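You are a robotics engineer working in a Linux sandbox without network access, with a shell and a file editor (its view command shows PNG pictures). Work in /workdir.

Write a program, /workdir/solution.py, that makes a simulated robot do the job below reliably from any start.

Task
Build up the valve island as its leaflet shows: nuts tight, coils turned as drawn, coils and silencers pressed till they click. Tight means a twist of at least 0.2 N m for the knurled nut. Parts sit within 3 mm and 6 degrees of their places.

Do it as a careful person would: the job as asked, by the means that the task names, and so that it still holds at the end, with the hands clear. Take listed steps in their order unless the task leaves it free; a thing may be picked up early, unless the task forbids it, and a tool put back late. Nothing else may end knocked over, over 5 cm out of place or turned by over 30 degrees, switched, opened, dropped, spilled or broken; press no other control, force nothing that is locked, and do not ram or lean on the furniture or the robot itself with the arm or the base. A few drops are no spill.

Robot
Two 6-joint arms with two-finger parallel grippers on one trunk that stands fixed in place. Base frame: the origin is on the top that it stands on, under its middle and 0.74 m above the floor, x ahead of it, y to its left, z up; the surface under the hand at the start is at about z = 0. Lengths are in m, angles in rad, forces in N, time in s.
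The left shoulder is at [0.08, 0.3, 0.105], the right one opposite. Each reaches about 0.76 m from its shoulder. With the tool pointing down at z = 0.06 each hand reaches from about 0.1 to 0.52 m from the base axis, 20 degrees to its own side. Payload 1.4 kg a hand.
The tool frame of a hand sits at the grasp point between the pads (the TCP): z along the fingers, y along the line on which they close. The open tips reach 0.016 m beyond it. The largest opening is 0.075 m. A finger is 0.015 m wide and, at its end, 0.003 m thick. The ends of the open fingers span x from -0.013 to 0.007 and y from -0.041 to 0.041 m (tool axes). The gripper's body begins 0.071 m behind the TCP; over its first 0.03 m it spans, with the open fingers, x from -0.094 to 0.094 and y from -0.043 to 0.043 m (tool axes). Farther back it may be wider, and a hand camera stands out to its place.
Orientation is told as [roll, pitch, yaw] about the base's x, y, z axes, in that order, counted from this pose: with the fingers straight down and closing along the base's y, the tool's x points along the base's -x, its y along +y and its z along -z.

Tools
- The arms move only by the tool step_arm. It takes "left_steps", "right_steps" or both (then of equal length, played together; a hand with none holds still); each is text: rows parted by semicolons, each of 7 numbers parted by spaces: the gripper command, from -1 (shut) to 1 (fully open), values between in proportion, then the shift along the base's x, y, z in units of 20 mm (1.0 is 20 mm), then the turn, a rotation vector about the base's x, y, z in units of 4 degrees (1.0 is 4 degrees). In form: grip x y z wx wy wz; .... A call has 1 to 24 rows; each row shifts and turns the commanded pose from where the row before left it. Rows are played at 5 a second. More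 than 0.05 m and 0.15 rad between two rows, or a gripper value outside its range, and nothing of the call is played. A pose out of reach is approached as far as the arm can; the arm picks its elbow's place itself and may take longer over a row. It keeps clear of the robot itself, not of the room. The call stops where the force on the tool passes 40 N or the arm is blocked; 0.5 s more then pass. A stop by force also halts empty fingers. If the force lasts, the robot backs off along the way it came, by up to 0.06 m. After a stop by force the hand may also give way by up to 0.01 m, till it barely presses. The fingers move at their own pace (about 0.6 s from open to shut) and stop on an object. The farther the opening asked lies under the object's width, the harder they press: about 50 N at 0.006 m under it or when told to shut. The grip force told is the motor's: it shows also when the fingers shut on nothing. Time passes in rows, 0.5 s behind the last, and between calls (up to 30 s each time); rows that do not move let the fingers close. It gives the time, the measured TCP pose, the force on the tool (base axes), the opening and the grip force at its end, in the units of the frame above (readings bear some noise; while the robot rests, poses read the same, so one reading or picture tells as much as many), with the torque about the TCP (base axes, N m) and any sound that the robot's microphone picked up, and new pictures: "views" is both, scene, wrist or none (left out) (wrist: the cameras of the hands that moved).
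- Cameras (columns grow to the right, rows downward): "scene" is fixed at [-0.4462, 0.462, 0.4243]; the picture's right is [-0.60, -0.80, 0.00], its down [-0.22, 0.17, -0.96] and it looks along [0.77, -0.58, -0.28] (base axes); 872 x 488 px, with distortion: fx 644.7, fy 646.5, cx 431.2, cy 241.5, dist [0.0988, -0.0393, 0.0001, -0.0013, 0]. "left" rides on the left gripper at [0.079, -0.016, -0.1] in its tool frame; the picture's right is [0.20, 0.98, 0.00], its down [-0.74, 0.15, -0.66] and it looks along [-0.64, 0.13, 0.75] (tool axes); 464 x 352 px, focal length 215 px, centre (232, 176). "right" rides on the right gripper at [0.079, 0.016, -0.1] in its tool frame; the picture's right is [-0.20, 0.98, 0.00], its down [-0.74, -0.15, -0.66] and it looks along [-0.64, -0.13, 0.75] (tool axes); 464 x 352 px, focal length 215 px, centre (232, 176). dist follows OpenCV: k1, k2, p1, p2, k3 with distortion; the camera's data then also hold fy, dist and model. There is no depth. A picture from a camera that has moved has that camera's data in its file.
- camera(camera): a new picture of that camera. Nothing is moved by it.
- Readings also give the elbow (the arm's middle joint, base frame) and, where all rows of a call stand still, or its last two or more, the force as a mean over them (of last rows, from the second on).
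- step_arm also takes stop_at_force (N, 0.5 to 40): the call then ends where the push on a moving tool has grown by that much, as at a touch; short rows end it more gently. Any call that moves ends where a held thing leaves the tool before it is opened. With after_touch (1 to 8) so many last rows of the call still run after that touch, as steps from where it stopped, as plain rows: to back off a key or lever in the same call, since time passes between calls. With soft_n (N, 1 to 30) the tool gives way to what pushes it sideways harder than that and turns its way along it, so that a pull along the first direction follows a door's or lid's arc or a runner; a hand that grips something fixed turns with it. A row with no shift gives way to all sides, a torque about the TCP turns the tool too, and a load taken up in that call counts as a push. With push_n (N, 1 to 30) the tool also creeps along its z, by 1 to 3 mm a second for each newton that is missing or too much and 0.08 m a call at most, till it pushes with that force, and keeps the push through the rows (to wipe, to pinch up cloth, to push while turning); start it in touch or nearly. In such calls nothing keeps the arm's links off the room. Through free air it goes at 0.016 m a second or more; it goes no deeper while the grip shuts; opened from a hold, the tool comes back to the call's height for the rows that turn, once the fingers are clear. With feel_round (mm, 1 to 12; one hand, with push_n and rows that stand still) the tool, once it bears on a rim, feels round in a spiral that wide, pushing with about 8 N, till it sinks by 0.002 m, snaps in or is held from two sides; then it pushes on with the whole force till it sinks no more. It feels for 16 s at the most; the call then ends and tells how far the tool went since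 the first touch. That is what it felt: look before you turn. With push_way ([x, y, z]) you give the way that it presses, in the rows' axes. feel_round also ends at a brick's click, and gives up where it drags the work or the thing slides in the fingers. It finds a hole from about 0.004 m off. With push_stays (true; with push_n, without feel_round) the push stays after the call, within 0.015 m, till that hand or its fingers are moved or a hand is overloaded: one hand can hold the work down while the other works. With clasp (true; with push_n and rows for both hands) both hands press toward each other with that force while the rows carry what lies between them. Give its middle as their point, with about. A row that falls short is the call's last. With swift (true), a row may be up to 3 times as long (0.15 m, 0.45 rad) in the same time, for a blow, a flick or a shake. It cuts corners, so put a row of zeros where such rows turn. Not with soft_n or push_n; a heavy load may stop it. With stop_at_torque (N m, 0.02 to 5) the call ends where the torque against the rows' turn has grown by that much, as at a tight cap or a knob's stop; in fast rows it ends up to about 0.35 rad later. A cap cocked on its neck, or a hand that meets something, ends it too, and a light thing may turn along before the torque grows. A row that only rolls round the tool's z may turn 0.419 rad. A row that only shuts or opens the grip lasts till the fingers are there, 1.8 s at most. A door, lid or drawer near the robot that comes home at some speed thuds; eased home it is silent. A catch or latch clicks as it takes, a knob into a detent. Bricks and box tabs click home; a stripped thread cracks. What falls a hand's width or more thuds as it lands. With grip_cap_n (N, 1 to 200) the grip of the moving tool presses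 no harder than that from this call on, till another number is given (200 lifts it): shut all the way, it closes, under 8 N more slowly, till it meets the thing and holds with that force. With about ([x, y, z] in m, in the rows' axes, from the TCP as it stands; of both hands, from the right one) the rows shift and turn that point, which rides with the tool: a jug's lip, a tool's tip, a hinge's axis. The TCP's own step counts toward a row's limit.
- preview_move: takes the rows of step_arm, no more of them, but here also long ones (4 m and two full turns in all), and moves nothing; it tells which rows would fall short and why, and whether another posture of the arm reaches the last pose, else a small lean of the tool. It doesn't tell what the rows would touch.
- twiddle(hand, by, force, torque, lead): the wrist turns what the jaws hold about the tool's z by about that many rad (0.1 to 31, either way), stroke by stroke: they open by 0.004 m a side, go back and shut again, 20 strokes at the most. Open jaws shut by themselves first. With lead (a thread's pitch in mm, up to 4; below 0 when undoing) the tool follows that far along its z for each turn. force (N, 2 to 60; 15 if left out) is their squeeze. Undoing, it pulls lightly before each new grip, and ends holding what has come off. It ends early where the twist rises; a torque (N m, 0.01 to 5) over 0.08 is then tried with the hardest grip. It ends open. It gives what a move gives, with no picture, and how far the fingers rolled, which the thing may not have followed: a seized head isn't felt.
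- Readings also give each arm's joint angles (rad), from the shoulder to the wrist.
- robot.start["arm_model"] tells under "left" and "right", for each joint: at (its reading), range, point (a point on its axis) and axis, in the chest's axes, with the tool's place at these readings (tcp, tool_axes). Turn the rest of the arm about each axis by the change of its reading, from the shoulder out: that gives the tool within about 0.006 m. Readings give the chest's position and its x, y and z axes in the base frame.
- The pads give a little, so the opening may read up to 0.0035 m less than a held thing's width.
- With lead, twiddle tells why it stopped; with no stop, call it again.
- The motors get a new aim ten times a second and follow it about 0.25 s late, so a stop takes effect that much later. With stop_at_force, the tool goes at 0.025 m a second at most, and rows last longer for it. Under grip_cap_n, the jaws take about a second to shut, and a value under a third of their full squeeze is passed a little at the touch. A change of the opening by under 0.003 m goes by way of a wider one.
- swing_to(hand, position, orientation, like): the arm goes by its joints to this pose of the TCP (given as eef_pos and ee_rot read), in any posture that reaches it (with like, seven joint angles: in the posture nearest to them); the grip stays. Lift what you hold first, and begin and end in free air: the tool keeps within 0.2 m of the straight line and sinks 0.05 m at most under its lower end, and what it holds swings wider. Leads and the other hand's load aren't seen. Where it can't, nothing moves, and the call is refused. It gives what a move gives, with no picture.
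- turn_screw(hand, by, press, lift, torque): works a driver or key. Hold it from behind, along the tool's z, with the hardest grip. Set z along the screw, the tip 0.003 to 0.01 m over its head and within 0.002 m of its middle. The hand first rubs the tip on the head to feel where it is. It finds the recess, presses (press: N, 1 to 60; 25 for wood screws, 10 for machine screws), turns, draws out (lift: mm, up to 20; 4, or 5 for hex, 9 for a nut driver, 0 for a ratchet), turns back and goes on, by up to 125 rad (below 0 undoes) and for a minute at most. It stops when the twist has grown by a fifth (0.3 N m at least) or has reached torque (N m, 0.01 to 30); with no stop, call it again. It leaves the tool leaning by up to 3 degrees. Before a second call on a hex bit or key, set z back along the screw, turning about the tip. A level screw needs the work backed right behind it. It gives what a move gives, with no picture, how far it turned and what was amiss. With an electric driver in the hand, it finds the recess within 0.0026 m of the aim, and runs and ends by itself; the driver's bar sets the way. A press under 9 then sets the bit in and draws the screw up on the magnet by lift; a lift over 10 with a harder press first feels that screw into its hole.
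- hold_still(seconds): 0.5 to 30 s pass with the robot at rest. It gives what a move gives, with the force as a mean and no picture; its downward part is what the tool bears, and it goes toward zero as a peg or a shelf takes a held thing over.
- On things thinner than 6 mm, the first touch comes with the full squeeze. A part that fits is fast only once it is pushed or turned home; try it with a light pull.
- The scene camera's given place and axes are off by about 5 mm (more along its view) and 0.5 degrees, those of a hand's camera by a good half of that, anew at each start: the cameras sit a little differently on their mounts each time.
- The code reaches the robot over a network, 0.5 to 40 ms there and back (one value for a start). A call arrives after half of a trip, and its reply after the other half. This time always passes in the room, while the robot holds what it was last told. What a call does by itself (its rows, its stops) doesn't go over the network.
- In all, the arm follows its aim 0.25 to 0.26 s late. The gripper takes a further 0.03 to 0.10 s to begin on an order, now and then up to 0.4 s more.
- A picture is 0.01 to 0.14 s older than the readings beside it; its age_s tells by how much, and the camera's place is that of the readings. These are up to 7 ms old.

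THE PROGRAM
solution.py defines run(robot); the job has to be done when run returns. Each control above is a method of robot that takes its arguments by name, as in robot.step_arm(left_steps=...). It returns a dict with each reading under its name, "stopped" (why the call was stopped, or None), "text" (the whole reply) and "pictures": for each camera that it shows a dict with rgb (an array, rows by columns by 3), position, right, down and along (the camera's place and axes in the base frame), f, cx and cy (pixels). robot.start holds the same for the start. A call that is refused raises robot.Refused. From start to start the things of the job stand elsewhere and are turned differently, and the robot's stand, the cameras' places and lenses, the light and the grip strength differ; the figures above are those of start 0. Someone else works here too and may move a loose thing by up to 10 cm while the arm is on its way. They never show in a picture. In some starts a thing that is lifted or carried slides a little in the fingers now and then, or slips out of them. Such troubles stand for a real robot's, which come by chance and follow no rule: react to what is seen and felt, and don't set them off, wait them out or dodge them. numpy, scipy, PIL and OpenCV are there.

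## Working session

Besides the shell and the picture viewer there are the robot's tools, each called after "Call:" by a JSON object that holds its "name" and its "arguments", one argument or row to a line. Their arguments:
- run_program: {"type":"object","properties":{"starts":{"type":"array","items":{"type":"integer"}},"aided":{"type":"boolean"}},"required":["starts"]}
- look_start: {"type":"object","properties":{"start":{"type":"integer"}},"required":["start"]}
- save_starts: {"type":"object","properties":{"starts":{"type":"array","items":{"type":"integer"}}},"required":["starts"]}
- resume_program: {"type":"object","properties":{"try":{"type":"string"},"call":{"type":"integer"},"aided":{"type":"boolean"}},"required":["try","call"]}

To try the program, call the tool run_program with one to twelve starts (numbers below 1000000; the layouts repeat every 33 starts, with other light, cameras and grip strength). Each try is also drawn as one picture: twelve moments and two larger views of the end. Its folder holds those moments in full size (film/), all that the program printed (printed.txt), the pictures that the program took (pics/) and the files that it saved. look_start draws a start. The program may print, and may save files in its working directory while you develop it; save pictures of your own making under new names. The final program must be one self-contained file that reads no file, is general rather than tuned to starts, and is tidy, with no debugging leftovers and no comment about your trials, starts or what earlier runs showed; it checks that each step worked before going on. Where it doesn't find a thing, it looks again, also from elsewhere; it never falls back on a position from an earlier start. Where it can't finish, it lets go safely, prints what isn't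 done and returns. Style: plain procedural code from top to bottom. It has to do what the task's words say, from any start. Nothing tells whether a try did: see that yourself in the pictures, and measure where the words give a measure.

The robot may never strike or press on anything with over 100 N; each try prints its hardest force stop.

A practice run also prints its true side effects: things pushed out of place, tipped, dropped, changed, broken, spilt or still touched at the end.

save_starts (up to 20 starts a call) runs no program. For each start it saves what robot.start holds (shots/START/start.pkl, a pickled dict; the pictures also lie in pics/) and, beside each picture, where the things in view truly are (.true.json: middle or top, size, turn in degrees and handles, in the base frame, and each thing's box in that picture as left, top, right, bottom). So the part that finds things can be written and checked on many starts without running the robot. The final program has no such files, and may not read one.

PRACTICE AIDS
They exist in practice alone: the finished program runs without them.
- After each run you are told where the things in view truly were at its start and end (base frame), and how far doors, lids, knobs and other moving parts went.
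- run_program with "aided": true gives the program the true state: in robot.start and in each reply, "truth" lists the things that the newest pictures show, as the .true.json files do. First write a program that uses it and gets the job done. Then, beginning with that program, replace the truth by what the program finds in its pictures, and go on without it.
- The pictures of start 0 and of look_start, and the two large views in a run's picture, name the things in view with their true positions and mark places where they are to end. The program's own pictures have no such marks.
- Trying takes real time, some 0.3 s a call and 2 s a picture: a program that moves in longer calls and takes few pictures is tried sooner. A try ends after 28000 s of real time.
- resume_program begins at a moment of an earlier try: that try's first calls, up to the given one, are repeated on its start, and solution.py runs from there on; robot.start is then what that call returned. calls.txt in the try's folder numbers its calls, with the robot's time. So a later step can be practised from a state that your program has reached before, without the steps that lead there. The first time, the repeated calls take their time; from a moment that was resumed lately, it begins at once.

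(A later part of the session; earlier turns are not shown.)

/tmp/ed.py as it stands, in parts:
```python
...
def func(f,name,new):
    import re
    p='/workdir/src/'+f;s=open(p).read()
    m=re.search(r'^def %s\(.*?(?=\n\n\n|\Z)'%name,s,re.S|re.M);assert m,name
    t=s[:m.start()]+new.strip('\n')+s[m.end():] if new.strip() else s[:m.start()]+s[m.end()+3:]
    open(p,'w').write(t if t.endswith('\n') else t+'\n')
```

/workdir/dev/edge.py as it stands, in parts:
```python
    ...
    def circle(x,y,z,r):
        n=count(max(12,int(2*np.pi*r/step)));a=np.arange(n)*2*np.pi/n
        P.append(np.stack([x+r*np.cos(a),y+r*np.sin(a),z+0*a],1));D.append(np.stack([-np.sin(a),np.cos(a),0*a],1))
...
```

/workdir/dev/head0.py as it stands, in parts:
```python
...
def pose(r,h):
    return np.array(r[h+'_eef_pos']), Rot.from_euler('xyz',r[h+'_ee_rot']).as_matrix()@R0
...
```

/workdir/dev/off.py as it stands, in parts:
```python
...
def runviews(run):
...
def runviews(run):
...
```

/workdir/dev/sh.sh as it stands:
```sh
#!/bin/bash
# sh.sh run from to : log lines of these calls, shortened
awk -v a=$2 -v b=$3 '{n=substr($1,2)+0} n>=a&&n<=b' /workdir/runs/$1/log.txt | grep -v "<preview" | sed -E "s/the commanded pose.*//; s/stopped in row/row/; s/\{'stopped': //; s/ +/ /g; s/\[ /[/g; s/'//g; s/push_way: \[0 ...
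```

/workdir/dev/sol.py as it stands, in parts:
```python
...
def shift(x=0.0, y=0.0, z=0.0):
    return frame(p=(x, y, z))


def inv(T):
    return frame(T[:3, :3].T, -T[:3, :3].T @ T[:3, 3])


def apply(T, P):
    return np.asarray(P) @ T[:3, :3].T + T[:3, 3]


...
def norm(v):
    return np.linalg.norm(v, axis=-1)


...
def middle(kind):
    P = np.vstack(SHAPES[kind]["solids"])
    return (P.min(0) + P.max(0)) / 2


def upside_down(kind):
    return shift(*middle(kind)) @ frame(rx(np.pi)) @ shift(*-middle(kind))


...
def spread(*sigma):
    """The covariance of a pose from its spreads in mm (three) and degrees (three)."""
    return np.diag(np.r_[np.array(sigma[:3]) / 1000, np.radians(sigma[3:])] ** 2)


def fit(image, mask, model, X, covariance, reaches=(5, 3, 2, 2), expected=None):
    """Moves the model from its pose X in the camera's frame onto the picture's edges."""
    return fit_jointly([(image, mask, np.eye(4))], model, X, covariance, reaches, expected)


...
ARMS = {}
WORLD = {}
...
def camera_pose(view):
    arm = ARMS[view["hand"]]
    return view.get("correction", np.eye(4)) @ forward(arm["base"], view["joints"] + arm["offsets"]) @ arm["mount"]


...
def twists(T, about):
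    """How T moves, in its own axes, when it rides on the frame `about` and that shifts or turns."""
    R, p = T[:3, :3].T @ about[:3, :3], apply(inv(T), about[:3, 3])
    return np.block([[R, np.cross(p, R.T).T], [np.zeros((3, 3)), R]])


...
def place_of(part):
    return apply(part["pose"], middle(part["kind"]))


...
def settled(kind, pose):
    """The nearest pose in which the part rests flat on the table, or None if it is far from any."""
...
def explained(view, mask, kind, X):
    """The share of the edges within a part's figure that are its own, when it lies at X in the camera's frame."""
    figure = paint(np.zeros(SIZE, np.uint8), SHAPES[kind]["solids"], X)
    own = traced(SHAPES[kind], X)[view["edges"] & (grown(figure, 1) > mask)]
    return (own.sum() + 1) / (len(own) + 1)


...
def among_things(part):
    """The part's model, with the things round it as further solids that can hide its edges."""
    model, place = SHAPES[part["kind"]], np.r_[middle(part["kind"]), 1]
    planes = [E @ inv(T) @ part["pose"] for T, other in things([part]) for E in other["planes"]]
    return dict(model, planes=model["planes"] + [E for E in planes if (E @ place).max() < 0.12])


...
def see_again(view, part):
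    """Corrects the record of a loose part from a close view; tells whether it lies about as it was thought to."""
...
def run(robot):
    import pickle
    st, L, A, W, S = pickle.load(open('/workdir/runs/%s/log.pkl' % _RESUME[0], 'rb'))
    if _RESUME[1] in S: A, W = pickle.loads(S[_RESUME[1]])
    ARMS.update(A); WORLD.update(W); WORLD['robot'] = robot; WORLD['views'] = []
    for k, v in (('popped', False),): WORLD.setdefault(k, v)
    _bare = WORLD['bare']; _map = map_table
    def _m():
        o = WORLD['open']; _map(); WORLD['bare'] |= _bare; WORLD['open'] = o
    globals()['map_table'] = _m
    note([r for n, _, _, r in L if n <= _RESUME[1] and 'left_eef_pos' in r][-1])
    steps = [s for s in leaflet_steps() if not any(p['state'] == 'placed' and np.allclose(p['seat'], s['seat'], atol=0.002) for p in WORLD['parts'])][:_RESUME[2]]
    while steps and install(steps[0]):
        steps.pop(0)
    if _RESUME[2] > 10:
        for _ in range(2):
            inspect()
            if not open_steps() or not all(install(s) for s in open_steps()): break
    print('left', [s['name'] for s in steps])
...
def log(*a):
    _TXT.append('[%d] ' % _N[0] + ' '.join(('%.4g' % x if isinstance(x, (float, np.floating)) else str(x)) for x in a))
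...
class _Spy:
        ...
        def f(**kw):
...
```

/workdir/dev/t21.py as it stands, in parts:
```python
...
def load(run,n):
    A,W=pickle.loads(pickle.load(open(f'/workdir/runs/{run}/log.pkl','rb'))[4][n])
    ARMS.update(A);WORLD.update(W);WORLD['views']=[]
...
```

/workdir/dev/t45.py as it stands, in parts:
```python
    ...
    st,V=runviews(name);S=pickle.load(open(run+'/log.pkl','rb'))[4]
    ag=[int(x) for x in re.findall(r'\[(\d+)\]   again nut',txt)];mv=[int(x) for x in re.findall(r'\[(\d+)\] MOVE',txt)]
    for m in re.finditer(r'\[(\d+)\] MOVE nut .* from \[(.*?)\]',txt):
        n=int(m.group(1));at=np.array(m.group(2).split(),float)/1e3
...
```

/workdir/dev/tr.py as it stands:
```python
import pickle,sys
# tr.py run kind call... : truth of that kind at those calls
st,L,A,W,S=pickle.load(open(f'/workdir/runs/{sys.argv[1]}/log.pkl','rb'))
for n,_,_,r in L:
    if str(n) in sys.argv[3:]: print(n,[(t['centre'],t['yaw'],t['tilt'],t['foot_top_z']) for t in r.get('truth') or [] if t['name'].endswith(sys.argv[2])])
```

Call:
{"name": "resume_program", "arguments": {
  "try": "028_start12",
  "call": 747,
  "aided": true
}}

```text
start 12: the program ran to its end; ended at 2679 s after 787 calls; force stops 2, the hardest at 44 N; side effects: none; picture: runs/030_start12/film.png
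truly, at the start (base frame, m): blue valve middle [0.119, 0.585, 0.026], turned -168.0 degrees; yellow valve middle [0.312, 0.642, 0.026], turned 9.0 degrees; red valve middle [0.196, 0.487, 0.026], turned -153.0 degrees; knurled nut middle [0.199, 0.081, 0.008], turned 176.0 degrees; solenoid coil middle [0.311, 0.006, 0.013], turned 158.0 degrees; knurled nut middle [0.203, -0.079, 0.008], turned -29.0 degrees; solenoid coil middle [0.392, 0.12, 0.013], turned -111.0 degrees; knurled nut middle [0.412, 0.302, 0.008], turned 131.0 degrees; solenoid coil middle [0.392, -0.06, 0.013], turned -129.0 degrees; silencer middle [0.293, 0.498, 0.022], turned 121.0 degrees; silencer middle [0.191, 0.369, 0.022], turned -113.0 degrees; leaflet middle [0.603, 0.186, 0.133], turned -79.0 degrees; silencer stand middle [0.365, 0.505, 0.009], turned -90.0 degrees
truly, at the end (base frame, m): blue valve middle [0.29, 0.331, 0.058], turned -89.0 degrees; yellow valve middle [0.29, 0.28, 0.058], turned -90.0 degrees; red valve middle [0.295, 0.298, 0.095], turned -172.0 degrees; knurled nut middle [0.291, 0.24, 0.04], turned -54.0 degrees; solenoid coil middle [0.31, 0.0, 0.013], turned 160.0 degrees; knurled nut middle [0.276, 0.28, 0.068], turned -95.0 degrees; solenoid coil middle [0.392, 0.12, 0.013], turned -111.0 degrees; knurled nut middle [0.276, 0.33, 0.068], turned -153.0 degrees; solenoid coil middle [0.392, -0.06, 0.013], turned -129.0 degrees; silencer middle [0.293, 0.498, 0.022], turned 121.0 degrees; silencer middle [0.191, 0.369, 0.022], turned -113.0 degrees; silencer stand middle [0.365, 0.505, 0.009], turned -90.0 degrees; leaflet middle [0.603, 0.186, 0.133], turned -79.0 degrees
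left ['nut of the red valve']
```

```bash
cd /workdir && ls -dt runs/* | head -3; for r in $(ls -dt runs/* | head -2); do echo == $r; grep -E "MOVE|NOTE|FOUND|CHECK|FAILED|hunt|TWIST|real s" $r/log.txt | cut -c1-150 | head -40; done
```

```text
runs/030_start12
runs/029_start12
runs/028_start12
== runs/030_start12
[7] FOUND grey nut [332.61  14.39  12.93] tilt 90 1.362 0.781
[185] MOVE nut right cost 1.165 last False from [332.61  14.39  12.93] to [ 254.3  -143.21   13.05] w 0.048 lean -7.184
[193]   NOTE width 0 0.02513
[196]   PICK FAILED
[218]   hunt nut 0.5703 (array([276.58, 228.12,  70.  ]), np.float64(179.09999851836443)) 9
[224]   hunt nut 0.6745 (array([276.66, 230.24,  67.99]), np.float64(176.72701766473435)) 12
[224] FOUND by hunt nut [276.66 230.24  67.99] tilt 176.7 0.6745
[237] MOVE nut left cost 12.07 last False from [276.66 230.24  67.99] to [117.53 471.06  16.03] w 0.044 lean -38.25
[259] MOVE nut left cost 6.793 last True from [110.   470.    13.05] to [277.05 230.42  59.99] w 0.044 lean -45
[270]   PICK FAILED
[280] MOVE nut left cost 8.242 last True from [104.32 468.87  16.  ] to [277.05 230.42  59.99] w 0.044 lean -37.45
[343]   CHECK False
[363]   hunt nut 0.2873 (array([191.32, 365.12,  10.05]), np.float64(89.44443403742892)) 9
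[427] FOUND grey nut [371.36 114.95  12.91] tilt 90.04 0.9538 0.6955
[585] MOVE nut left cost 1.18 last False from [371.36 114.95  12.91] to [217.37  96.88  13.05] w 0.033 lean -5.123
[592]   NOTE width 0 0.01164
[595]   PICK FAILED
[616]   hunt nut 0.3546 (array([306.07, -19.72,  17.73]), np.float64(144.33779601825626)) 9
[689]   hunt nut 0.4351 (array([340.58, 297.2 ,  69.34]), np.float64(62.30587136369283)) 3
[708]   hunt nut 0.4389 (array([302.05, -16.3 ,  17.95]), np.float64(145.50779696049446)) 9
[781]   hunt nut 0.5189 (array([292.4 , 308.65,  70.  ]), np.float64(133.90610526327413)) 3
[787]   hunt nut 0.3211 (array([285.69, 289.55,  96.17]), np.float64(130.3853549323656)) 6
[787] real s 694.1 cpu 266.7
== runs/029_start12
[2] MOVE nut right cost 6.823 last False from [290.94 -99.31  12.59] to [152.47  28.35   0.39] w 0.044 lean -37.46
[4]   NOTE flipped 0.3359 0.2334
[6]   PICK FAILED
[8] MOVE nut left cost 7.598 last True from [290.14 -97.55  13.61] to [277.05 230.42  59.99] w 0.044 lean -44.98
[13]   PICK FAILED
[34]   hunt nut 0.5111 (array([292.31, -99.86,  16.6 ]), np.float64(88.42700682243716)) 9
[40]   hunt nut 0.4519 (array([ 292.57, -100.74,   16.04]), np.float64(91.05628694895067)) 12
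[110] FOUND grey nut [291.77 -96.97  13.27] tilt 89.96 7.504 0.6196
[116] MOVE nut right cost 7.94 last False from [291.77 -96.97  13.27] to [200.68 116.44   0.48] w 0.036 lean 29.96
[119]   NOTE flipped 0.2289 0.1813
[121]   PICK FAILED
[130] MOVE nut right cost 7.82 last False from [289.45 -97.27  12.51] to [200.75 106.46   0.48] w 0.036 lean 37.65
[132]   NOTE flipped 0.3245 0.2535
[134]   PICK FAILED
[137] MOVE nut left cost 8.599 last True from [294.36 -97.44  12.53] to [277.05 230.42  59.99] w 0.044 lean -45
[142]   PICK FAILED
[155] FOUND grey nut [ 294.43 -102.64   13.13] tilt 90.05 4.149 0.8611
[160] MOVE nut right cost 8.714 last False from [ 294.43 -102.64   13.13] to [ 302.05 -197.73   13.05] w 0.044 lean 0.05434
[177] MOVE nut left cost 6.594 last True from [ 300.   -190.     13.05] to [277.05 230.42  59.99] w 0.044 lean -45
[183]   PICK FAILED
[189] FOUND grey nut [ 302.48 -193.1    13.06] tilt 90.07 2.973 0.8941
[189] MOVE nut left cost 7.599 last True from [ 302.48 -193.1    13.06] to [277.05 230.42  59.99] w 0.044 lean -45.07
[195]   PICK FAILED
[203] FOUND grey nut [ 299.47 -192.86   12.96] tilt 89.98 1.813 0.596
[210] MOVE nut right cost 7.849 last False from [ 299.47 -192.86   12.96] to [269.48  86.41   0.48] w 0.036 lean 37.48
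[218]   NOTE flipped 0.2569 0.1507
[220]   PICK FAILED
[224] MOVE nut right cost 6.862 last False from [ 309.75 -187.78   12.99] to [162.36   8.18   0.39] w 0.044 lean -37.52
[228]   PICK FAILED
[234] FOUND grey nut [ 300.66 -192.83   13.04] tilt 90 0.9314 0.5862
[236] MOVE nut left cost 8.594 last True from [ 300.66 -192.83   13.04] to [277.05 230.42  59.99] w 0.044 lean -45
[241]   PICK FAILED
[251] FOUND grey nut [ 301.29 -193.23   13.32] tilt 90.06 3.885 0.8523
[260] MOVE nut right cost 7.838 last False from [ 301.29 -193.23   13.32] to [172.04 -62.16   0.39] w 0.044 lean -37.56
[268]   PICK FAILED
[274] MOVE nut right cost 8.712 last False from [ 298.5  -192.43   18.05] to [ 249.17 -187.96   13.05] w 0.044 lean -0.06393
[293] MOVE nut left cost 6.595 last True from [ 250.   -180.     13.05] to [277.05 230.42  59.99] w 0.044 lean -45
[299]   PICK FAILED
[309] FOUND grey nut [ 251.66 -183.7    13.24] tilt 90 1.356 0.7128
[309] MOVE nut left cost 7.595 last True from [ 251.66 -183.7    13.24] to [277.05 230.42  59.99] w 0.044 lean -45
```

```bash
cd /workdir && W=175 dev/sh.sh 030_start12 250 343 | grep -v "island \[" | head -120; python3 dev/tr.py 030_start12 nut 256 262 266 270 283 288 292 300 310 320 330 | cut -c1-70
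```

```text
[250] play left 11 {} lag [0.9 2.3 1.6 0.4 -0.6 0.3] F [-0.1 -0.1 1.1] T [0.02 -0.05 0.02] w 0.0269 55
[251] held [0.1 0.1 0.1 -0. 0.5 0. ] 0.4132 50
[252] play left 9 {stop_at_force: 14} lag [0.9 0.3 -0.1 0.1 0.3 -0.2] F [0. 0.7 0.5] T [-0.01 0.05 0. ] w 0.0269 55.2
[253] play left 5 {stop_at_force: 14} lag [-4.4 -0.6 0.4 0.2 1.4 -0.6] F [1.1 1.1 4.7] T [-0.02 -0.08 0.01] w 0.0269 54.9
[254] play left 6 {push_n: 4, } lag [-5.4 -1.1 -0.4 0. 1.8 -0.7] F [0.6 0.3 4.7] T [-0.02 -0.03 0. ] w 0.0269 54.8
[254] down True [-6.4 -0.8 1.3 0.1 1.8 -0.7] [0.6 0.3 4.7]
[255] play left 1 {} lag [3.4 0. -1.4 -0. -0.9 0.3] F [-0.1 -0.6 1.6] T [-0.03 0.07 -0.04] w 0.0441 0.1
[256] play left 3 {} lag [5.5 -0.9 -3.1 -0.1 -1.2 0.3] F [-0.2 1. -1.5] T [0.04 -0.01 -0.04] w 0.0441 0.1
[257] play left 3 {} lag [2.8 0.3 -1.6 0. -0.7 0.1] F [0.2 -0.9 -1.2] T [-0.01 -0.06 0.01] w 0.0441 0.1
[259] MOVE nut left cost 6.793 last True from [110. 470. 13.05] to [277.05 230.42 59.99] w 0.044 lean -45
[260] play left 24 {} lag [0.4 -0.3 0.9 -0.2 -0.2 0.2] F [0. 1.9 0.9] T [-0.05 0.03 0.05] w 0.0441 0.1
[261] play left 8 {} lag [0.6 0.2 0.2 -0.1 -0.1 0.2] F [-0.6 2.1 1.4] T [-0.05 0.04 0.02] w 0.0441 0.1
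[262] again nut [2.3 1.2 1.6 15.9 0.1 -0. ] score 0.7041 seen 1
[263] play left 5 {stop_at_force: 18} lag [0.2 0.8 -0.6 -0.1 -0.5 -0.3] F [-1.8 0.2 0.9] T [0.03 0.01 -0.01] w 0.0441 0.1
[264] again nut [0.4 1.4 0.6 1.4 0.1 0. ] score 0.7944 seen 1
[265] play left 4 {stop_at_force: 18} lag [3. -0.4 0.5 -0.1 -0.7 -0. ] F [-0.3 0.4 2.2] T [-0.15 0.06 -0.02] w 0.0441 0.1
[266] again nut [0.7 1. 2.9 4.5 -0.1 0. ] score 0.7545 seen 1
[267] play left 1 {stop_at_force: 18} lag [2.7 3.4 -0.6 0.7 -1.1 -0.6] F [-0.8 0.9 2.7] T [-0.2 0.05 -0.07] w 0.0437 0
[268] again nut [-0.5 1. 0.6 3.8 0. 0. ] score 0.7778 seen 1
[269] play left 3 {} lag [-2.8 -3. -0.1 -0.1 0.7 0.4] F [1. -1. -1.2] T [0.05 0. -0.01] w 0.0441 0
[270] play left 3 {} lag [-2.2 -0.4 0.6 -0.3 0.5 0.3] F [0.2 0.4 -0.8] T [-0.03 0.05 0.03] w 0.0441 0.2
[270] PICK FAILED
[277] play left 1 {} lag [-0.1 -0.5 0.2 -0.1 0.2 0.1] F [-0.8 0.7 0.9] T [0.03 0.01 0.01] w 0.0359 0
[279] play left 1 {} lag [-0.2 -0.4 0.2 -0.1 0.2 0.1] F [-0.5 -0.4 0.6] T [-0.01 0.02 0.01] w 0.0441 0.2
[280] MOVE nut left cost 8.242 last True from [104.32 468.87 16. ] to [277.05 230.42 59.99] w 0.044 lean -37.45
[281] play left 6 {} lag [-0.1 0.9 0.9 -0.1 -0.3 -0.2] F [-0.8 -0.9 0.5] T [0.03 -0.01 -0.05] w 0.0441 0
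[282] again nut [0.2 -3.2 -4.9 -7.8 0. 0. ] score 0.7447 seen 1
[283] play left 6 {stop_at_force: 18} lag [-0.1 -0.6 -0.4 -0.1 0.3 0.4] F [-0.3 0.6 -0.1] T [-0.05 0.02 -0.04] w 0.0441 0
[284] again nut [-0.2 0.4 -0.2 0.3 -0.1 0. ] score 0.8785 seen 1
[285] play left 4 {stop_at_force: 18} lag [0.9 -0.3 0.5 -0.2 0.4 0. ] F [-0.2 -0.2 1.4] T [-0.03 -0.01 -0.03] w 0.0441 0.1
[286] again nut [1.1 0.9 2.4 4.5 0.2 0. ] score 0.8684 seen 1
[287] play left 1 {stop_at_force: 18} lag [0.2 0.2 -0.5 0.1 0.1 0.1] F [-0.8 2.3 1.3] T [-0.01 0.01 0.05] w 0.0441 0.2
[288] again nut [-0.2 0.2 0.7 -0.1 -0. 0. ] score 0.9369 seen 1
[289] play left 1 {grip_cap_n: 200} lag [0.5 0. -0.7 -0. 0.1 -0.1] F [0. 0.3 -0.9] T [0.03 0.02 -0.04] w 0.0246 54.7
[290] play left 4 {} lag [-1. -0.6 -2. -0.1 0.1 0.2] F [0.1 0.5 -1.2] T [0.02 0.02 -0.01] w 0.0246 54.6
[291] play left 3 {} lag [1.8 0.7 -0.4 -0.1 0.1 0.2] F [0.2 0.3 -1.4] T [0. -0.01 0.04] w 0.0246 55.6
[292] play left 24 {} lag [-0.4 -1.1 -1. -0.3 -0. 0.1] F [-0.4 -0.4 -1.5] T [0.01 0. 0.02] w 0.0246 55.4
[293] play left 24 {} lag [1.8 -1.8 -1. -0.2 -0.4 0.2] F [-0.3 0.4 -0.6] T [-0.03 0.03 0.02] w 0.0246 55.7
[294] play left 21 {} lag [2. 0.2 0.4 -0.2 -0.3 -0.4] F [-1.7 -1.1 0.8] T [0.07 -0.03 0.03] w 0.0246 54.9
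[295] held [0.3 -0.5 -0.8 0. 0.7 0.1] 0.873 55
[296] play left 2 {stop_at_force: 18} lag [0.8 -0.1 0.9 0.2 -0. -0.1] F [0.8 -2.2 0.4] T [0.06 -0.02 -0.05] w 0.0246 54.8
[297] held [-0.1 -0. -0. -0. -0.6 -0. ] 0.9048 57
[297] error [2.8 2.3 20.2 1.4 -0.8 -0. ] lag [-0.3 0.1 -0.4 -0.1 -0. 0. ]
[298] play left 1 {stop_at_force: 18} lag [1.7 -0.7 0.4 0.4 -0.6 -0.1] F [-1.3 -2.1 0.7] T [0.01 0.01 -0.03] w 0.0246 55
[299] held [-0.1 -0. 0.1 0. 0.3 0. ] 0.8889 56
[299] error [1.5 0.4 14. 0.6 -0.3 -0. ] lag [-1. 0.5 -0.4 -0.2 0.3 0.1]
[300] play left 1 {stop_at_force: 18} lag [1.8 -0. 0.5 0.4 -0.4 0.1] F [-2.5 -0.6 0.6] T [-0.01 0.03 0.07] w 0.0246 55.3
[301] held [0.1 0. -0.1 -0. -0.2 -0. ] 0.8889 56
[301] error [0.8 0.8 13.7 0.4 -0.4 -0. ] lag [-1.4 0.3 -0.4 -0.3 0.3 0. ]
[302] play left 1 {stop_at_force: 18} lag [2.2 0.2 0.1 0.1 -0.8 -0.1] F [-5.6 0.4 3.6] T [0.02 0.19 0.03] w 0.0246 55.3
[303] held [0. 0. -0. 0. -0.1 0. ] 0.875 56
[303] error [0.5 0.6 13.3 -0.1 -0.5 0. ] lag [-1.7 0.1 -0.3 -0.2 0.6 0. ]
[304] <step_arm> "row 3 (left hand): the force on the tool changed by as much as was asked; 
[304] play left 4 {stop_at_force: 12} lag [-2.1 0.6 3.9 0. -0.6 -0.4] F [-15.3 -0.5 8.6] T [0.02 0.33 -0.08] w 0.0246 54.5
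[304] lowered 5.422 
[305] held [-0. 0. -0. 0. -0.3 0. ] 0.8906 57
[305] STALL [0.4 0.3 12.8 -0.4 -0.3 -0.1] [0.83 0.14 -1.12]
[306] play left 1 {} lag [0.9 0.4 -1.8 0.2 0. 0.3] F [1.3 -0.3 1.4] T [-0.03 0.06 0.03] w 0.0246 54.8
[307] play left 1 {} lag [0.2 -0.7 -0.5 0.2 0.1 0.4] F [1.8 0.7 -2.5] T [-0.01 0.08 -0.03] w 0.0246 55
[308] held [0. -0. 0.1 0. 0.5 0. ] 0.8689 53
[309] play left 1 {stop_at_force: 18} lag [-0.9 -0.5 -0.9 -0.1 0.4 0. ] F [-0.7 2.2 -1.6] T [0.02 0.01 0.02] w 0.0246 54.9
[310] held [0. -0. 0. 0. 0.2 0. ] 0.9016 55
[310] error [-1.4 -0.5 20.1 -0. 0.6 0. ] lag [0.4 0.2 0.5 0. -0.2 -0. ]
[311] play left 1 {stop_at_force: 18} lag [-2.5 -0.4 0.3 -0.1 0.3 -0.1] F [0.4 0.6 1.1] T [0.01 0.03 -0.02] w 0.0246 54.8
[312] held [0.1 0. -0.1 -0. -0.4 -0. ] 0.9344 57
[312] error [-0.6 -0.2 16.8 -0.2 -0.3 0. ] lag [1.3 0.3 0.2 0.1 -0.2 0.1]
[313] play left 5 {stop_at_force: 12} lag [-6. 0.7 1.9 -0.1 1.4 0.5] F [0.8 1. 3.1] T [0.01 0.05 0. ] w 0.0246 54.4
[313] lowered 4.879 
[314] held [-0.1 -0.1 0.1 0. 0.1 0. ] 0.8525 52
[314] STALL [-1.5 1.1 12.6 0.5 1.3 0.3] [0.69 0.11 -0.94]
[315] play left 2 {} lag [-0.6 0.1 -0.7 -0.1 0.3 0.2] F [0. -1. 0.] T [0. 0. 0.03] w 0.0246 55
[316] play left 1 {} lag [-0.7 -0.5 -0.6 -0.2 0.1 0.1] F [-0.6 1.6 -1.6] T [0.01 0.02 0.05] w 0.0246 55.2
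[317] held [-0.1 -0. 0.3 0. 0.3 0. ] 0.918 56
[318] play left 1 {stop_at_force: 18} lag [-0.6 0.1 1. 0.2 0. -0.3] F [1.3 1.1 -1.8] T [0.05 -0.05 -0.02] w 0.0246 54.9
[319] held [-0.1 0. 0. 0. 0.3 0. ] 0.8871 55
[319] error [0.3 0.2 21.2 -0.1 0.3 -0. ] lag [0.3 -0.1 -0.5 -0.1 -0. 0.1]
[320] play left 1 {stop_at_force: 18} lag [-0.9 -0.3 0.5 0.1 0.4 -0.3] F [-1.4 -1.3 1.8] T [0.01 -0.03 0.03] w 0.0246 55.2
[321] held [0. 0. -0.1 0. -0.2 -0. ] 0.9677 60
[321] error [-0.5 -0.3 15.4 -0.1 0.1 -0. ] lag [0.6 0.1 -0.5 -0.1 -0.2 0.2]
[322] play left 4 {stop_at_force: 12} lag [-4.9 1.4 1.3 0.1 1.2 0.5] F [-1.5 -0.1 4.1] T [0. 0.05 -0.02] w 0.0246 55.4
[322] lowered 3.794 
[323] <step_arm> row 4 (left hand): the force on the tool passed its limit at 40 N (the readings are from after the stop); 
[323] play left 4 {push_n: 12, , feel_round: 3} lag [15.4 -6.7 -29.1 -0.1 0.3 6.9] F [-0.5 -0.9 3.3] T [0. 0.24 0.03] w 0.0246 54.6
[323] FELT [11.8 -5. -24.9 -0.2 -0.1 6.9] 
[324] play left 1 {stop_at_force: 12} lag [0.1 -0. -0.1 -0.1 0. -0. ] F [-0.9 0.2 2.9] T [0.02 0.3 0.08] w 0.0246 55.1
[325] play left 6 {push_n: 4, } lag [-0.2 -0. -0.5 0.1 0.4 0.1] F [-4.1 -1. 7.4] T [0.01 0.42 0.12] w 0.0246 54.9
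[325] pushed -33.04 [-4.1 -1. 7.4]
[326] play left 1 {} lag [-1.9 2.9 0.2 1.2 0.4 1.5] F [-3.9 -4.5 7.3] T [0.11 0.38 0.26] w 0.0433 0
[327] play left 6 {} lag [4.8 -0. -1.6 0.4 -1.6 -0.4] F [-0.4 -1.1 0.3] T [-0.03 0. 0.07] w 0.0437 0.1
[328] play left 2 {} lag [1.5 0.2 -0.2 0.2 -0.8 -0.3] F [0.8 0.2 -1. ] T [-0.02 0. -0.04] w 0.0437 0
[328] strokes left 1.338 -1.962 0.03825 0
[329] play left 24 {} lag [-0.1 -0.5 -1.2 0.2 -0.3 -0.4] F [0.6 -1.2 0.5] T [0.07 -0.04 0. ] w 0.0449 0.1
[330] play left 13 {} lag [-1.2 0.3 -3.5 0.1 -0.4 -0.5] F [-2.2 0.2 -1.1] T [-0.01 -0.05 -0.07] w 0.0449 0
[331] play left 2 {} lag [-1.5 -0.5 -0.9 -0.2 -0.2 -0.1] F [-0.3 0.5 0.4] T [0.06 0.02 0. ] w 0.0449 0
[332] OFF SEAT nut [-0.1 -0. 5.7 0.1 -0.1 -0. ] 0.1961 20
[333] play left 1 {} lag [-0.6 -0.2 -0.7 0.1 0.1 0.3] F [-1.8 0.9 -2.2] T [-0.03 0.01 0.03] w 0.0449 0
[334] OFF SEAT nut [-0. 0. 2.7 -0. -0.1 0. ] 0.23 23
[335] play left 1 {} lag [-0.1 -0.2 -0.4 0. 0. 0. ] F [0.4 0.4 0.4] T [0.02 0. 0.01] w 0.0449 0
[336] play left 2 {} lag [0.9 0.8 0.1 0. 0.1 0.2] F [-1.9 0.7 -2.3] T [0.03 -0.04 -0.01] w 0.0449 0
[336] strokes left 1.338 -1.962 0.03825 0
[337] play left 1 {} lag [0.7 0.3 0.7 0.1 0.1 0.3] F [-1.5 0. -0.6] T [-0.01 0.01 0. ] w 0.0449 0.2
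[338] play left 2 {} lag [0.7 1.5 -0.2 0.1 0. -0.1] F [0.2 -0.8 1.3] T [0.03 0.01 0.05] w 0.0449 0
[339] OFF SEAT nut [-0. -0. 8.9 0. -0.1 -0. ] 0.1748 18
[340] play left 1 {} lag [-0.1 0.5 -0.2 0.1 0.1 -0.2] F [-0.3 -0.3 0. ] T [0. -0.02 0. ] w 0.0449 0.3
[341] OFF SEAT nut [-0. -0. 2.9 0. -0. 0. ] 0.202 20
[342] play left 1 {} lag [0.2 -0.1 -0.2 0. -0. 0. ] F [0.5 -0.4 -0.5] T [0.02 -0.01 0.01] w 0.0449 0.1
[343] play left 2 {} lag [-1.1 0.3 -0.3 0. 0.1 0. ] F [0.1 0.5 -1.7] T [-0.01 -0.04 -0.02] w 0.0449 0.1
[343] CHECK False
256 [([0.11, 0.466, 0.013], 117.0, 90, [-0.004, 0.03]), ([0.276, 0.28,
262 [([0.11, 0.466, 0.013], 117.0, 90, [-0.004, 0.03]), ([0.276, 0.28,
266 [([0.11, 0.466, 0.013], 117.0, 90, [-0.004, 0.03]), ([0.276, 0.28,
270 [([0.11, 0.466, 0.013], 117.0, 90, [-0.004, 0.03]), ([0.276, 0.28,
283 [([0.11, 0.466, 0.013], 117.0, 90, [-0.004, 0.03]), ([0.276, 0.28,
288 [([0.11, 0.466, 0.013], 117.0, 90, [-0.004, 0.03]), ([0.276, 0.28,
292 [([0.115, 0.428, 0.142], 97.0, 59, [0.126, 0.157]), ([0.276, 0.28,
300 [([0.277, 0.231, 0.08], -60.0, 0, [0.072, 0.088]), ([0.276, 0.28, 
310 [([0.279, 0.232, 0.087], -60.0, 1, [0.079, 0.095]), ([0.276, 0.28,
320 [([0.277, 0.232, 0.083], -60.0, 1, [0.075, 0.092]), ([0.276, 0.28,
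330 [([0.291, 0.24, 0.04], -54.0, 0, [0.032, 0.048]), ([0.276, 0.28, 0
```

```bash
cd /workdir && W=175 dev/sh.sh 030_start12 237 251 | grep -v "island \[" | head -40; python3 dev/tr.py 030_start12 "red valve" 240 244 245 246 247 248 249 250 256 295 300 320 330 | cut -c1-70; ls runs/030_start12/v02[34]*
```

```text
[237] MOVE nut left cost 12.07 last False from [276.66 230.24 67.99] to [117.53 471.06 16.03] w 0.044 lean -38.25
[238] play left 17 {} lag [0.2 1.6 0. 0. 0.2 0. ] F [2.1 -0.8 1.7] T [-0.02 0.04 -0.06] w 0.0441 0
[239] again nut [1. -2.3 -1.7 -1.6 -1.3 -0.9] score 0.7569 seen 1
[240] play left 3 {stop_at_force: 18} lag [-0.7 -1. 0.3 0. 0.1 -0.1] F [-0.5 1.8 0.6] T [0.02 0.07 -0.01] w 0.0441 0.1
[241] again nut [0.1 0.2 -0.6 0.2 1.5 0.5] score 0.7346 seen 1
[242] play left 3 {stop_at_force: 18} lag [0.3 0.6 0.7 0.5 0. 0.1] F [-1.4 -0.2 0.8] T [0.03 0.05 0.06] w 0.0441 0.1
[243] again nut [-1.8 0.6 0.7 -1.2 2.5 0.7] score 0.7152 seen 1
[244] play left 1 {stop_at_force: 18} lag [0.9 -1.2 -0.8 -0.3 -0.4 0.1] F [-0.9 0. -1.2] T [-0.03 -0.06 0.03] w 0.0441 0
[245] again nut [0.1 0.1 -0. -0.1 1.1 0.2] score 0.7485 seen 1
[246] play left 1 {grip_cap_n: 200} lag [0.7 0.5 -0.6 0.2 -0.2 -0.1] F [1.4 0.3 -0.2] T [0.02 -0.02 0.05] w 0.0277 55.3
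[247] play left 3 {} lag [-0.4 -0.1 -0.2 -0.3 -0.1 0. ] F [0.3 0.9 -4.3] T [-0.06 -0.02 0. ] w 0.0277 55.4
[248] play left 2 {} lag [-0.9 0. -0.2 -0.4 0.1 -0.1] F [0.8 0.4 -2.9] T [0. -0.04 -0.01] w 0.0277 55.1
[249] play left 24 {} lag [1. -1.1 2.8 0. -0.4 0.2] F [-1.9 -0.1 -0.9] T [0.01 -0.03 -0.04] w 0.0269 55.4
[250] play left 11 {} lag [0.9 2.3 1.6 0.4 -0.6 0.3] F [-0.1 -0.1 1.1] T [0.02 -0.05 0.02] w 0.0269 55
[251] held [0.1 0.1 0.1 -0. 0.5 0. ] 0.4132 50
240 [([0.29, 0.23, 0.058], -90.0, 0, [0.032, 0.084])]
244 [([0.29, 0.23, 0.058], -90.0, 0, [0.032, 0.084])]
245 [([0.29, 0.23, 0.058], -90.0, 0, [0.032, 0.084])]
246 [([0.29, 0.231, 0.058], -88.0, 1, [0.032, 0.085])]
247 [([0.289, 0.23, 0.078], -88.0, 0, [0.052, 0.104])]
248 [([0.289, 0.23, 0.098], -88.0, 1, [0.071, 0.124])]
249 [([0.29, 0.305, 0.095], -168.0, 80, [0.072, 0.118])]
250 [([0.29, 0.305, 0.095], -168.0, 80, [0.072, 0.118])]
256 [([0.29, 0.305, 0.095], -168.0, 80, [0.072, 0.118])]
295 [([0.29, 0.305, 0.095], -168.0, 80, [0.072, 0.118])]
300 [([0.29, 0.305, 0.095], -168.0, 80, [0.072, 0.118])]
320 [([0.29, 0.305, 0.095], -168.0, 80, [0.072, 0.118])]
330 [([0.29, 0.306, 0.095], -167.0, 80, [0.072, 0.118])]
runs/030_start12/v0239_again.jpg
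runs/030_start12/v0241_again.jpg
runs/030_start12/v0243_again.jpg
runs/030_start12/v0245_again.jpg
```

```bash
cd /workdir && grep -E "MOVE|NOTE|again|FOUND" runs/029_start12/log.txt | cut -c1-130 | head -70; python3 - <<'E'
import cv2,numpy as np,glob
fs=sorted(glob.glob('/workdir/runs/029_start12/v*_again.jpg'))
print([f[-14:-10] for f in fs])
E
```

```text
[2] MOVE nut right cost 6.823 last False from [290.94 -99.31  12.59] to [152.47  28.35   0.39] w 0.044 lean -37.46
[4]   again nut [ 3.   2.  -3.8  8.4 -0.1  0. ] score 0.734 seen 1
[4]   NOTE flipped 0.3359 0.2334
[8] MOVE nut left cost 7.598 last True from [290.14 -97.55  13.61] to [277.05 230.42  59.99] w 0.044 lean -44.98
[11]   again nut [ 2.6 -2.7 -1.4 -2.2 -0.   0. ] score 0.3608 seen 1
[110] FOUND grey nut [291.77 -96.97  13.27] tilt 89.96 7.504 0.6196
[116] MOVE nut right cost 7.94 last False from [291.77 -96.97  13.27] to [200.68 116.44   0.48] w 0.036 lean 29.96
[119]   again nut [ 0.6  8.4 -3.7  1.5 -0.  -0. ] score 0.6364 seen 0.9244
[119]   NOTE flipped 0.2289 0.1813
[130] MOVE nut right cost 7.82 last False from [289.45 -97.27  12.51] to [200.75 106.46   0.48] w 0.036 lean 37.65
[132]   again nut [-0.2  8.1 -2.5  0.8 -0.2  0. ] score 0.7714 seen 0.7071
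[132]   NOTE flipped 0.3245 0.2535
[137] MOVE nut left cost 8.599 last True from [294.36 -97.44  12.53] to [277.05 230.42  59.99] w 0.044 lean -45
[140]   again nut [ 3.1 -5.9 -2.4  1.6 -0.  -0. ] score 0.3093 seen 1
[155] FOUND grey nut [ 294.43 -102.64   13.13] tilt 90.05 4.149 0.8611
[160] MOVE nut right cost 8.714 last False from [ 294.43 -102.64   13.13] to [ 302.05 -197.73   13.05] w 0.044 lean 0.05434
[162]   again nut [ 1.4  1.4  5.3  4.3 -0.1 -0. ] score 0.584 seen 1
[164]   again nut [ 0.3  0.   1.   1.7 -0.  -0. ] score 0.5563 seen 1
[166]   again nut [-2.3 -0.4 -0.7 -4.9  0.1 -0. ] score 0.5486 seen 1
[177] MOVE nut left cost 6.594 last True from [ 300.   -190.     13.05] to [277.05 230.42  59.99] w 0.044 lean -45
[181]   again nut [ 2.8 -0.  -7.6  7.3 -0.   0. ] score 0.2766 seen 1
[189] FOUND grey nut [ 302.48 -193.1    13.06] tilt 90.07 2.973 0.8941
[189] MOVE nut left cost 7.599 last True from [ 302.48 -193.1    13.06] to [277.05 230.42  59.99] w 0.044 lean -45.07
[193]   again nut [ 2.6 -1.2 -4.5  6.8  0.1 -0. ] score 0.2421 seen 1
[203] FOUND grey nut [ 299.47 -192.86   12.96] tilt 89.98 1.813 0.596
[210] MOVE nut right cost 7.849 last False from [ 299.47 -192.86   12.96] to [269.48  86.41   0.48] w 0.036 lean 37.48
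[212]   again nut [ 0.1 -3.3 -1.2  0.6 -0.  -0. ] score 0.8058 seen 1
[214]   again nut [ 0.3  7.3 -1.1  2.3  0.1 -0. ] score 0.6515 seen 0.7674
[216]   again nut [ 0.7 -8.9  0.  -1.3 -0.  -0. ] score 0.75 seen 0.7234
[218]   again nut [-0.9 -1.8  0.1  0.3  0.  -0. ] score 0.6338 seen 0.732
[218]   NOTE flipped 0.2569 0.1507
[224] MOVE nut right cost 6.862 last False from [ 309.75 -187.78   12.99] to [162.36   8.18   0.39] w 0.044 lean -37.52
[226]   again nut [-0.4  7.8  2.2 -2.9  0.   0. ] score 0.2632 seen 1
[234] FOUND grey nut [ 300.66 -192.83   13.04] tilt 90 0.9314 0.5862
[236] MOVE nut left cost 8.594 last True from [ 300.66 -192.83   13.04] to [277.05 230.42  59.99] w 0.044 lean -45
[239]   again nut [ 2.3 -2.3 -2.7 -9.3 -0.   0. ] score 0.2947 seen 1
[251] FOUND grey nut [ 301.29 -193.23   13.32] tilt 90.06 3.885 0.8523
[260] MOVE nut right cost 7.838 last False from [ 301.29 -193.23   13.32] to [172.04 -62.16   0.39] w 0.044 lean -37.56
[262]   again nut [ 1.6 -3.  -3.  -0.8  0.   0. ] score 0.5957 seen 1
[264]   again nut [2.2 0.3 2.2 0.5 0.1 0. ] score 0.5872 seen 1
[266]   again nut [ 0.9 -0.1  2.4 -2.5  0.   0. ] score 0.7568 seen 1
[274] MOVE nut right cost 8.712 last False from [ 298.5  -192.43   18.05] to [ 249.17 -187.96   13.05] w 0.044 lean -0.06393
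[276]   again nut [ 5.9 -0.7  2.1  4.4  0.1  0. ] score 0.5902 seen 1
[278]   again nut [ 1.5 -0.8  0.1  1.1 -0.   0. ] score 0.6333 seen 1
[280]   again nut [-6.1  0.7 -3.6 -5.3 -0.1  0. ] score 0.6054 seen 1
[282]   again nut [ 3.6 -0.9  2.8  2.6  0.2  0. ] score 0.6034 seen 1
[293] MOVE nut left cost 6.595 last True from [ 250.   -180.     13.05] to [277.05 230.42  59.99] w 0.044 lean -45
[297]   again nut [ 2.2  4.1 -7.1  9.2  0.   0. ] score 0.3191 seen 1
[309] FOUND grey nut [ 251.66 -183.7    13.24] tilt 90 1.356 0.7128
[309] MOVE nut left cost 7.595 last True from [ 251.66 -183.7    13.24] to [277.05 230.42  59.99] w 0.044 lean -45
[313]   again nut [ 2.1  2.  -2.9  6.6 -0.   0. ] score 0.3299 seen 1
[321] FOUND grey nut [ 253.64 -184.17   12.88] tilt 90.04 1.698 0.8605
[327] MOVE nut right cost 7.98 last False from [ 253.64 -184.17   12.88] to [299.63  96.4    0.48] w 0.036 lean 30.04
[329]   again nut [-1.9  2.2  0.4 -1.8 -0.1 -0. ] score 0.8678 seen 0.9918
[331]   again nut [ 1.2  0.2  0.8  0.2 -0.  -0. ] score 0.6761 seen 1
[333]   again nut [ 0.8 -0.4 -0.1 -0.7 -0.  -0. ] score 0.6646 seen 1
[335]   again nut [-0.3 -0.2 -0.7  0.4  0.   0. ] score 0.6707 seen 1
['0004', '0011', '0119', '0132', '0140', '0162', '0164', '0166', '0181', '0193', '0212', '0214', '0216', '0218', '0226', '0239', '0262', '0264', '0266', '0276', '0278', '0280', '0282', '0297', '0313', '0329', '0331', '0333', '0335']
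```

```bash
cd /workdir && python3 - <<'E'
import cv2,numpy as np
ims=[]
for n in ['0004','0011','0119','0132','0140','0181','0193','0226','0239','0297','0162','0280']:
    im=cv2.imread('/workdir/runs/029_start12/v%s_again.jpg'%n)
    m=((im[...,1]>200)&(im[...,0]<110)&(im[...,2]<110))|((im[...,1]<90)&(im[...,0]>170)&(im[...,2]>170))
    y,x=np.nonzero(m);c=(float(np.median(x)),float(np.median(y)))
    t=cv2.resize(cv2.getRectSubPix(im,(170,170),c),(300,300),interpolation=cv2.INTER_CUBIC)
    ims.append(cv2.putText(t,n,(5,15),0,.6,(0,255,255),2))
cv2.imwrite('/tmp/t.png',np.vstack([np.hstack(ims[i:i+4]) for i in (0,4,8)]))
E
```

```text
(no output)
```

View /tmp/t.png

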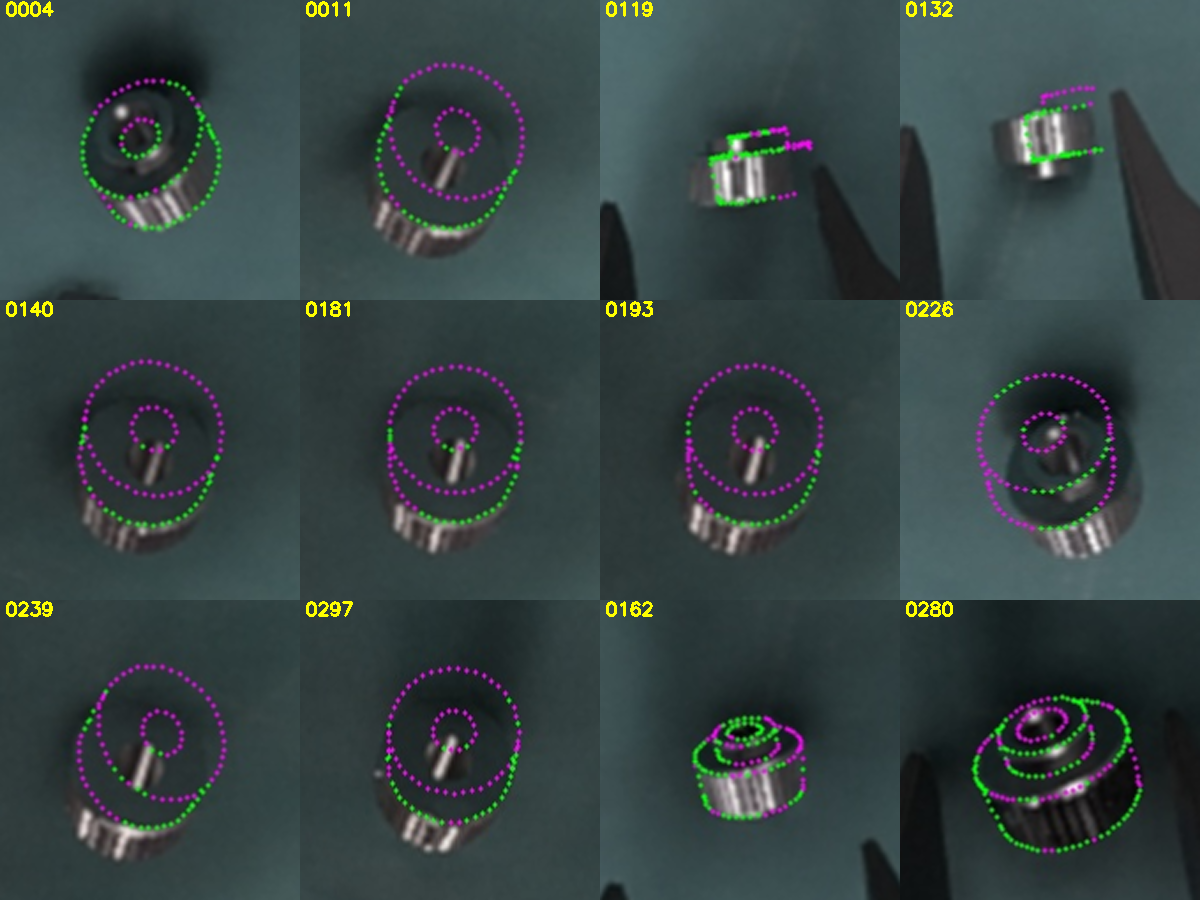

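```bash
cd /workdir && sed -n '/^def fit_jointly/,$p' src/30_fit.py; sed -n '/^def seek/,/^def fit_jointly/p' src/30_fit.py | head -50; grep -n "^def " src/30_fit.py
```

```text
def fit_jointly(pictures, model, X, covariance, reaches, expected=None):
    """Fits the model in several pictures, each with its mask and the transform into its camera's frame.

    Gives the pose, the share of the edge points that met an edge (score), their count, the share that was in
    view (seen) and what the pictures alone tell about the pose (information).
    """
    expected = X if expected is None else expected
    prior = np.linalg.inv(covariance)
    for reach in reaches:
        matches = list(filter(None, (match_edges(image, mask, model, into @ X, reach) for image, mask, into in pictures)))
        if not matches:
            return {"pose": X, "score": 0.0, "seen": 0.0, "count": 0, "points": 0}
        J, offset, weight = (np.concatenate([m[name] for m in matches]) for name in ("jacobian", "offset", "weight"))
        step, off = np.zeros(6), delta(expected, X)
        for scale in (0.6, 0.6, 0.4, 0.3, 0.3, 0.3):
            w = weight / (1 + ((offset - J @ step) / (reach * scale)) ** 2) ** 2
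            information = J.T @ (J * w[:, None])
            step = np.linalg.solve(information + prior, J.T @ (w * offset) - prior @ off)
        X = moved(X, step)
    met = (weight > 0.15) & (np.abs(offset - J @ step) < 0.8)
    return {"pose": X, "score": met.mean(), "seen": np.mean([m["seen"] for m in matches]), "count": met.sum(),
            "points": len(met), "information": information,
            "uv": matches[0]["uv"], "met": met,  # DEV
            }


def dark_spots(rgb):
    """The middles and long diameters of the dark ellipses in a picture."""
    grey = cv2.GaussianBlur(rgb.max(2), (0, 0), 0.7)
    out = []
    for level in (18, 25, 35, 48, 65, 85, 110, 140):
        for contour in cv2.findContours((grey < level).astype(np.uint8), cv2.RETR_LIST, cv2.CHAIN_APPROX_NONE)[0]:
            if not 8 < len(contour) < 150 or cv2.contourArea(contour, True) > 0:
                continue
            centre, (a, b), angle = cv2.fitEllipse(contour)
            if not (2 < a and b < 3.5 * a) or any(norm(np.subtract(centre, spot[:2])) < 3 for spot in out):
                continue
            radii = norm((contour[:, 0] - centre) @ rz(np.radians(angle))[:2, :2] / (a, b))
            if radii.std() * np.sqrt(a * b) < 0.4:
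                out.append((*centre, b + 1))
    return np.reshape(out, (-1, 3))


6:def pixels(Q):
11:def in_picture(uv, border=0):
15:def sample(image, uv, method=cv2.INTER_NEAREST):
21:def paint(mask, solids, X):
31:def grown(mask, by):
35:def hidden(P, eye, planes):
45:def outline(model, eye, step):
77:def traced(model, X):
85:def match_edges(image, mask, model, X, reach):
114:def spread(*sigma):
119:def fit(image, mask, model, X, covariance, reaches=(5, 3, 2, 2), expected=None):
124:def fit_jointly(pictures, model, X, covariance, reaches, expected=None):
150:def dark_spots(rgb):
```

```bash
cd /workdir && sed -n 85,112p src/30_fit.py; cd dev; cp sol.py /tmp/sol_old.py; cat > /tmp/e.py <<'E'
from ed import *
func('80_handle.py','fit_near','''
def fit_near(view, part):
    """Fits a part that lies within a centimetre of its recorded pose. Its weight tells how well it suits the view."""
    kind, camera, model = part["kind"], camera_pose(view), among_things(part)
    flat, place = settled(kind, part["pose"]), place_of(part)
    expected, rock = (part["pose"], 3.0) if flat is None else (flat, 0.5)
    lever, ray = twists(expected, shift(*place)), apply(inv(camera), place)
    covariance = lever @ spread(8, 8, 3, rock, rock, 10) @ lever.T

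    def merit(found):
        jump = norm(np.cross(apply(found["pose"], middle(kind)), ray)) / norm(ray)
        return found["count"] / (found["points"] + 10) - 1500 * jump ** 2

    starts = [(shift(*(by * ray)), (4, 3, 2, 2)) for by in (0, -0.03, 0.03)]
    starts += [(shift(x, y), (6, 4, 3, 2, 2)) for x in (-0.005, 0, 0.005) for y in (-0.005, 0, 0.005)]
    found = max((fit(view["image"], view["mask"], model, start @ inv(camera) @ part["pose"], covariance, reaches,
                     inv(camera) @ expected) for start, reaches in starts), key=merit)
    return dict(found, weight=(merit(found) - 0.25) * explained(view, view["mask"], kind, found["pose"]))
''')
E
PYTHONPATH=. python3 /tmp/e.py; python3 build.py; cat > t46.py <<'E'
from off import *
import re,sys
np.set_printoptions(precision=1,suppress=True,linewidth=200)
import sol
sol.show=lambda *a,**k:None
ims=[]
def tile(v,f,txt):
    c=np.median(f['uv'],0);k=4
    im=cv2.resize(cv2.getRectSubPix(v['rgb'][:,:,::-1].copy(),(70,70),tuple(map(float,c))),(200,200),interpolation=cv2.INTER_CUBIC);im=cv2.convertScaleAbs(im,alpha=1.5)
    for p,g in zip(f['uv'],f['met']): cv2.circle(im,tuple(((p-c+35)*200/70-.5).round().astype(int)),1,(0,255,0) if g else (255,0,255),-1)
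    return cv2.putText(im,txt,(3,12),0,.42,(0,255,255),1)
for name in sys.argv[1:]:
    run='/workdir/runs/'+name;txt=open(run+'/log.txt').read()
    st,V=runviews(name);S=pickle.load(open(run+'/log.pkl','rb'))[4]
    ag=[int(x) for x in re.findall(r'\[(\d+)\]   again nut',txt)];mv=[int(x) for x in re.findall(r'\[(\d+)\] MOVE',txt)]
    for m in re.finditer(r'\[(\d+)\] MOVE nut .* from \[(.*?)\]',txt):
        n=int(m.group(1));at=np.array(m.group(2).split(),float)/1e3
        A,W=pickle.loads(S[n]);ARMS.update(A);WORLD.update(W)
        part=min((p for p in WORLD['parts'] if p['kind']=='nut' and p['pose'] is not None),key=lambda p:norm(place_of(p)-at))
        nxt=min([k for k in mv if k>n]+[9999])
        for k in [k for k in ag if n<k<nxt and k in V]:
            v=V[k];a=fit_near(v,part);b=fit_near(v,dict(part,pose=part['pose']@upside_down('nut')))
            ims.append(tile(v,a,'%d %.2f/%.2f w%.2f/%.2f'%(k,a['score'],b['score'],a['weight'],b['weight'])))
            see_again(v,part)
ims+=[ims[0]*0]*(-len(ims)%6)
cv2.imwrite('/tmp/t.png',np.vstack([np.hstack(ims[i:i+6]) for i in range(0,len(ims),6)]))
E
OMP_NUM_THREADS=1 timeout 300 python3 t46.py 029_start12
```

```text
def match_edges(image, mask, model, X, reach):
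    """Seeks, across each visible edge point of the model, the edge in the picture."""
    eye = inv(X)[:3, 3]
    P, D = outline(model, eye, 3 * min(norm(eye), 0.3) / FOCAL)
    Q = apply(X, P)
    uv = pixels(Q)
    ok = (Q[:, 2] > 0.02) & in_picture(uv, 3)
    if ok.sum() >= 12:
        ok &= sample(mask, uv) == 0
    if ok.sum() < 12:
        return None
    P, D, Q, uv = P[ok], D[ok], Q[ok], uv[ok]
    along = pixels(apply(X, P + D * 1e-4)) - uv
    along /= norm(along)[:, None] + 1e-12
    across = np.c_[-along[:, 1], along[:, 0]]
    s = np.arange(-reach - 1, reach + 1.01, 0.5)
    strip = sum(sample(image, (uv + k * along)[:, None] + across[:, None] * s[:, None], cv2.INTER_CUBIC)
                for k in (-1, 0, 1)) / 3
    slope = norm(strip[:, 2:] - strip[:, :-2])
    before, here, after, s = slope[:, :-2], slope[:, 1:-1], slope[:, 2:], s[2:-2]
    merit = (here >= before) * (here > after) * np.minimum(here, 60) ** 0.7 * np.exp(-(s / reach) ** 2)
    best = np.arange(len(P)), merit.argmax(1)
    bend = np.minimum(before[best] - 2 * here[best] + after[best], -1e-6)
    pull = FOCAL / Q[:, 2:] * np.c_[across, -(across * Q[:, :2]).sum(1) / Q[:, 2]] @ X[:3, :3]
    return {"offset": s[best[1]] + 0.25 * np.clip((before[best] - after[best]) / bend, -1, 1),
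            "weight": (merit[best] > 0) * np.clip((here[best] - 3.5) / 10, 0, 1),
            "jacobian": np.c_[pull, np.cross(P, pull)], "seen": ok.mean(), "uv": uv}
```

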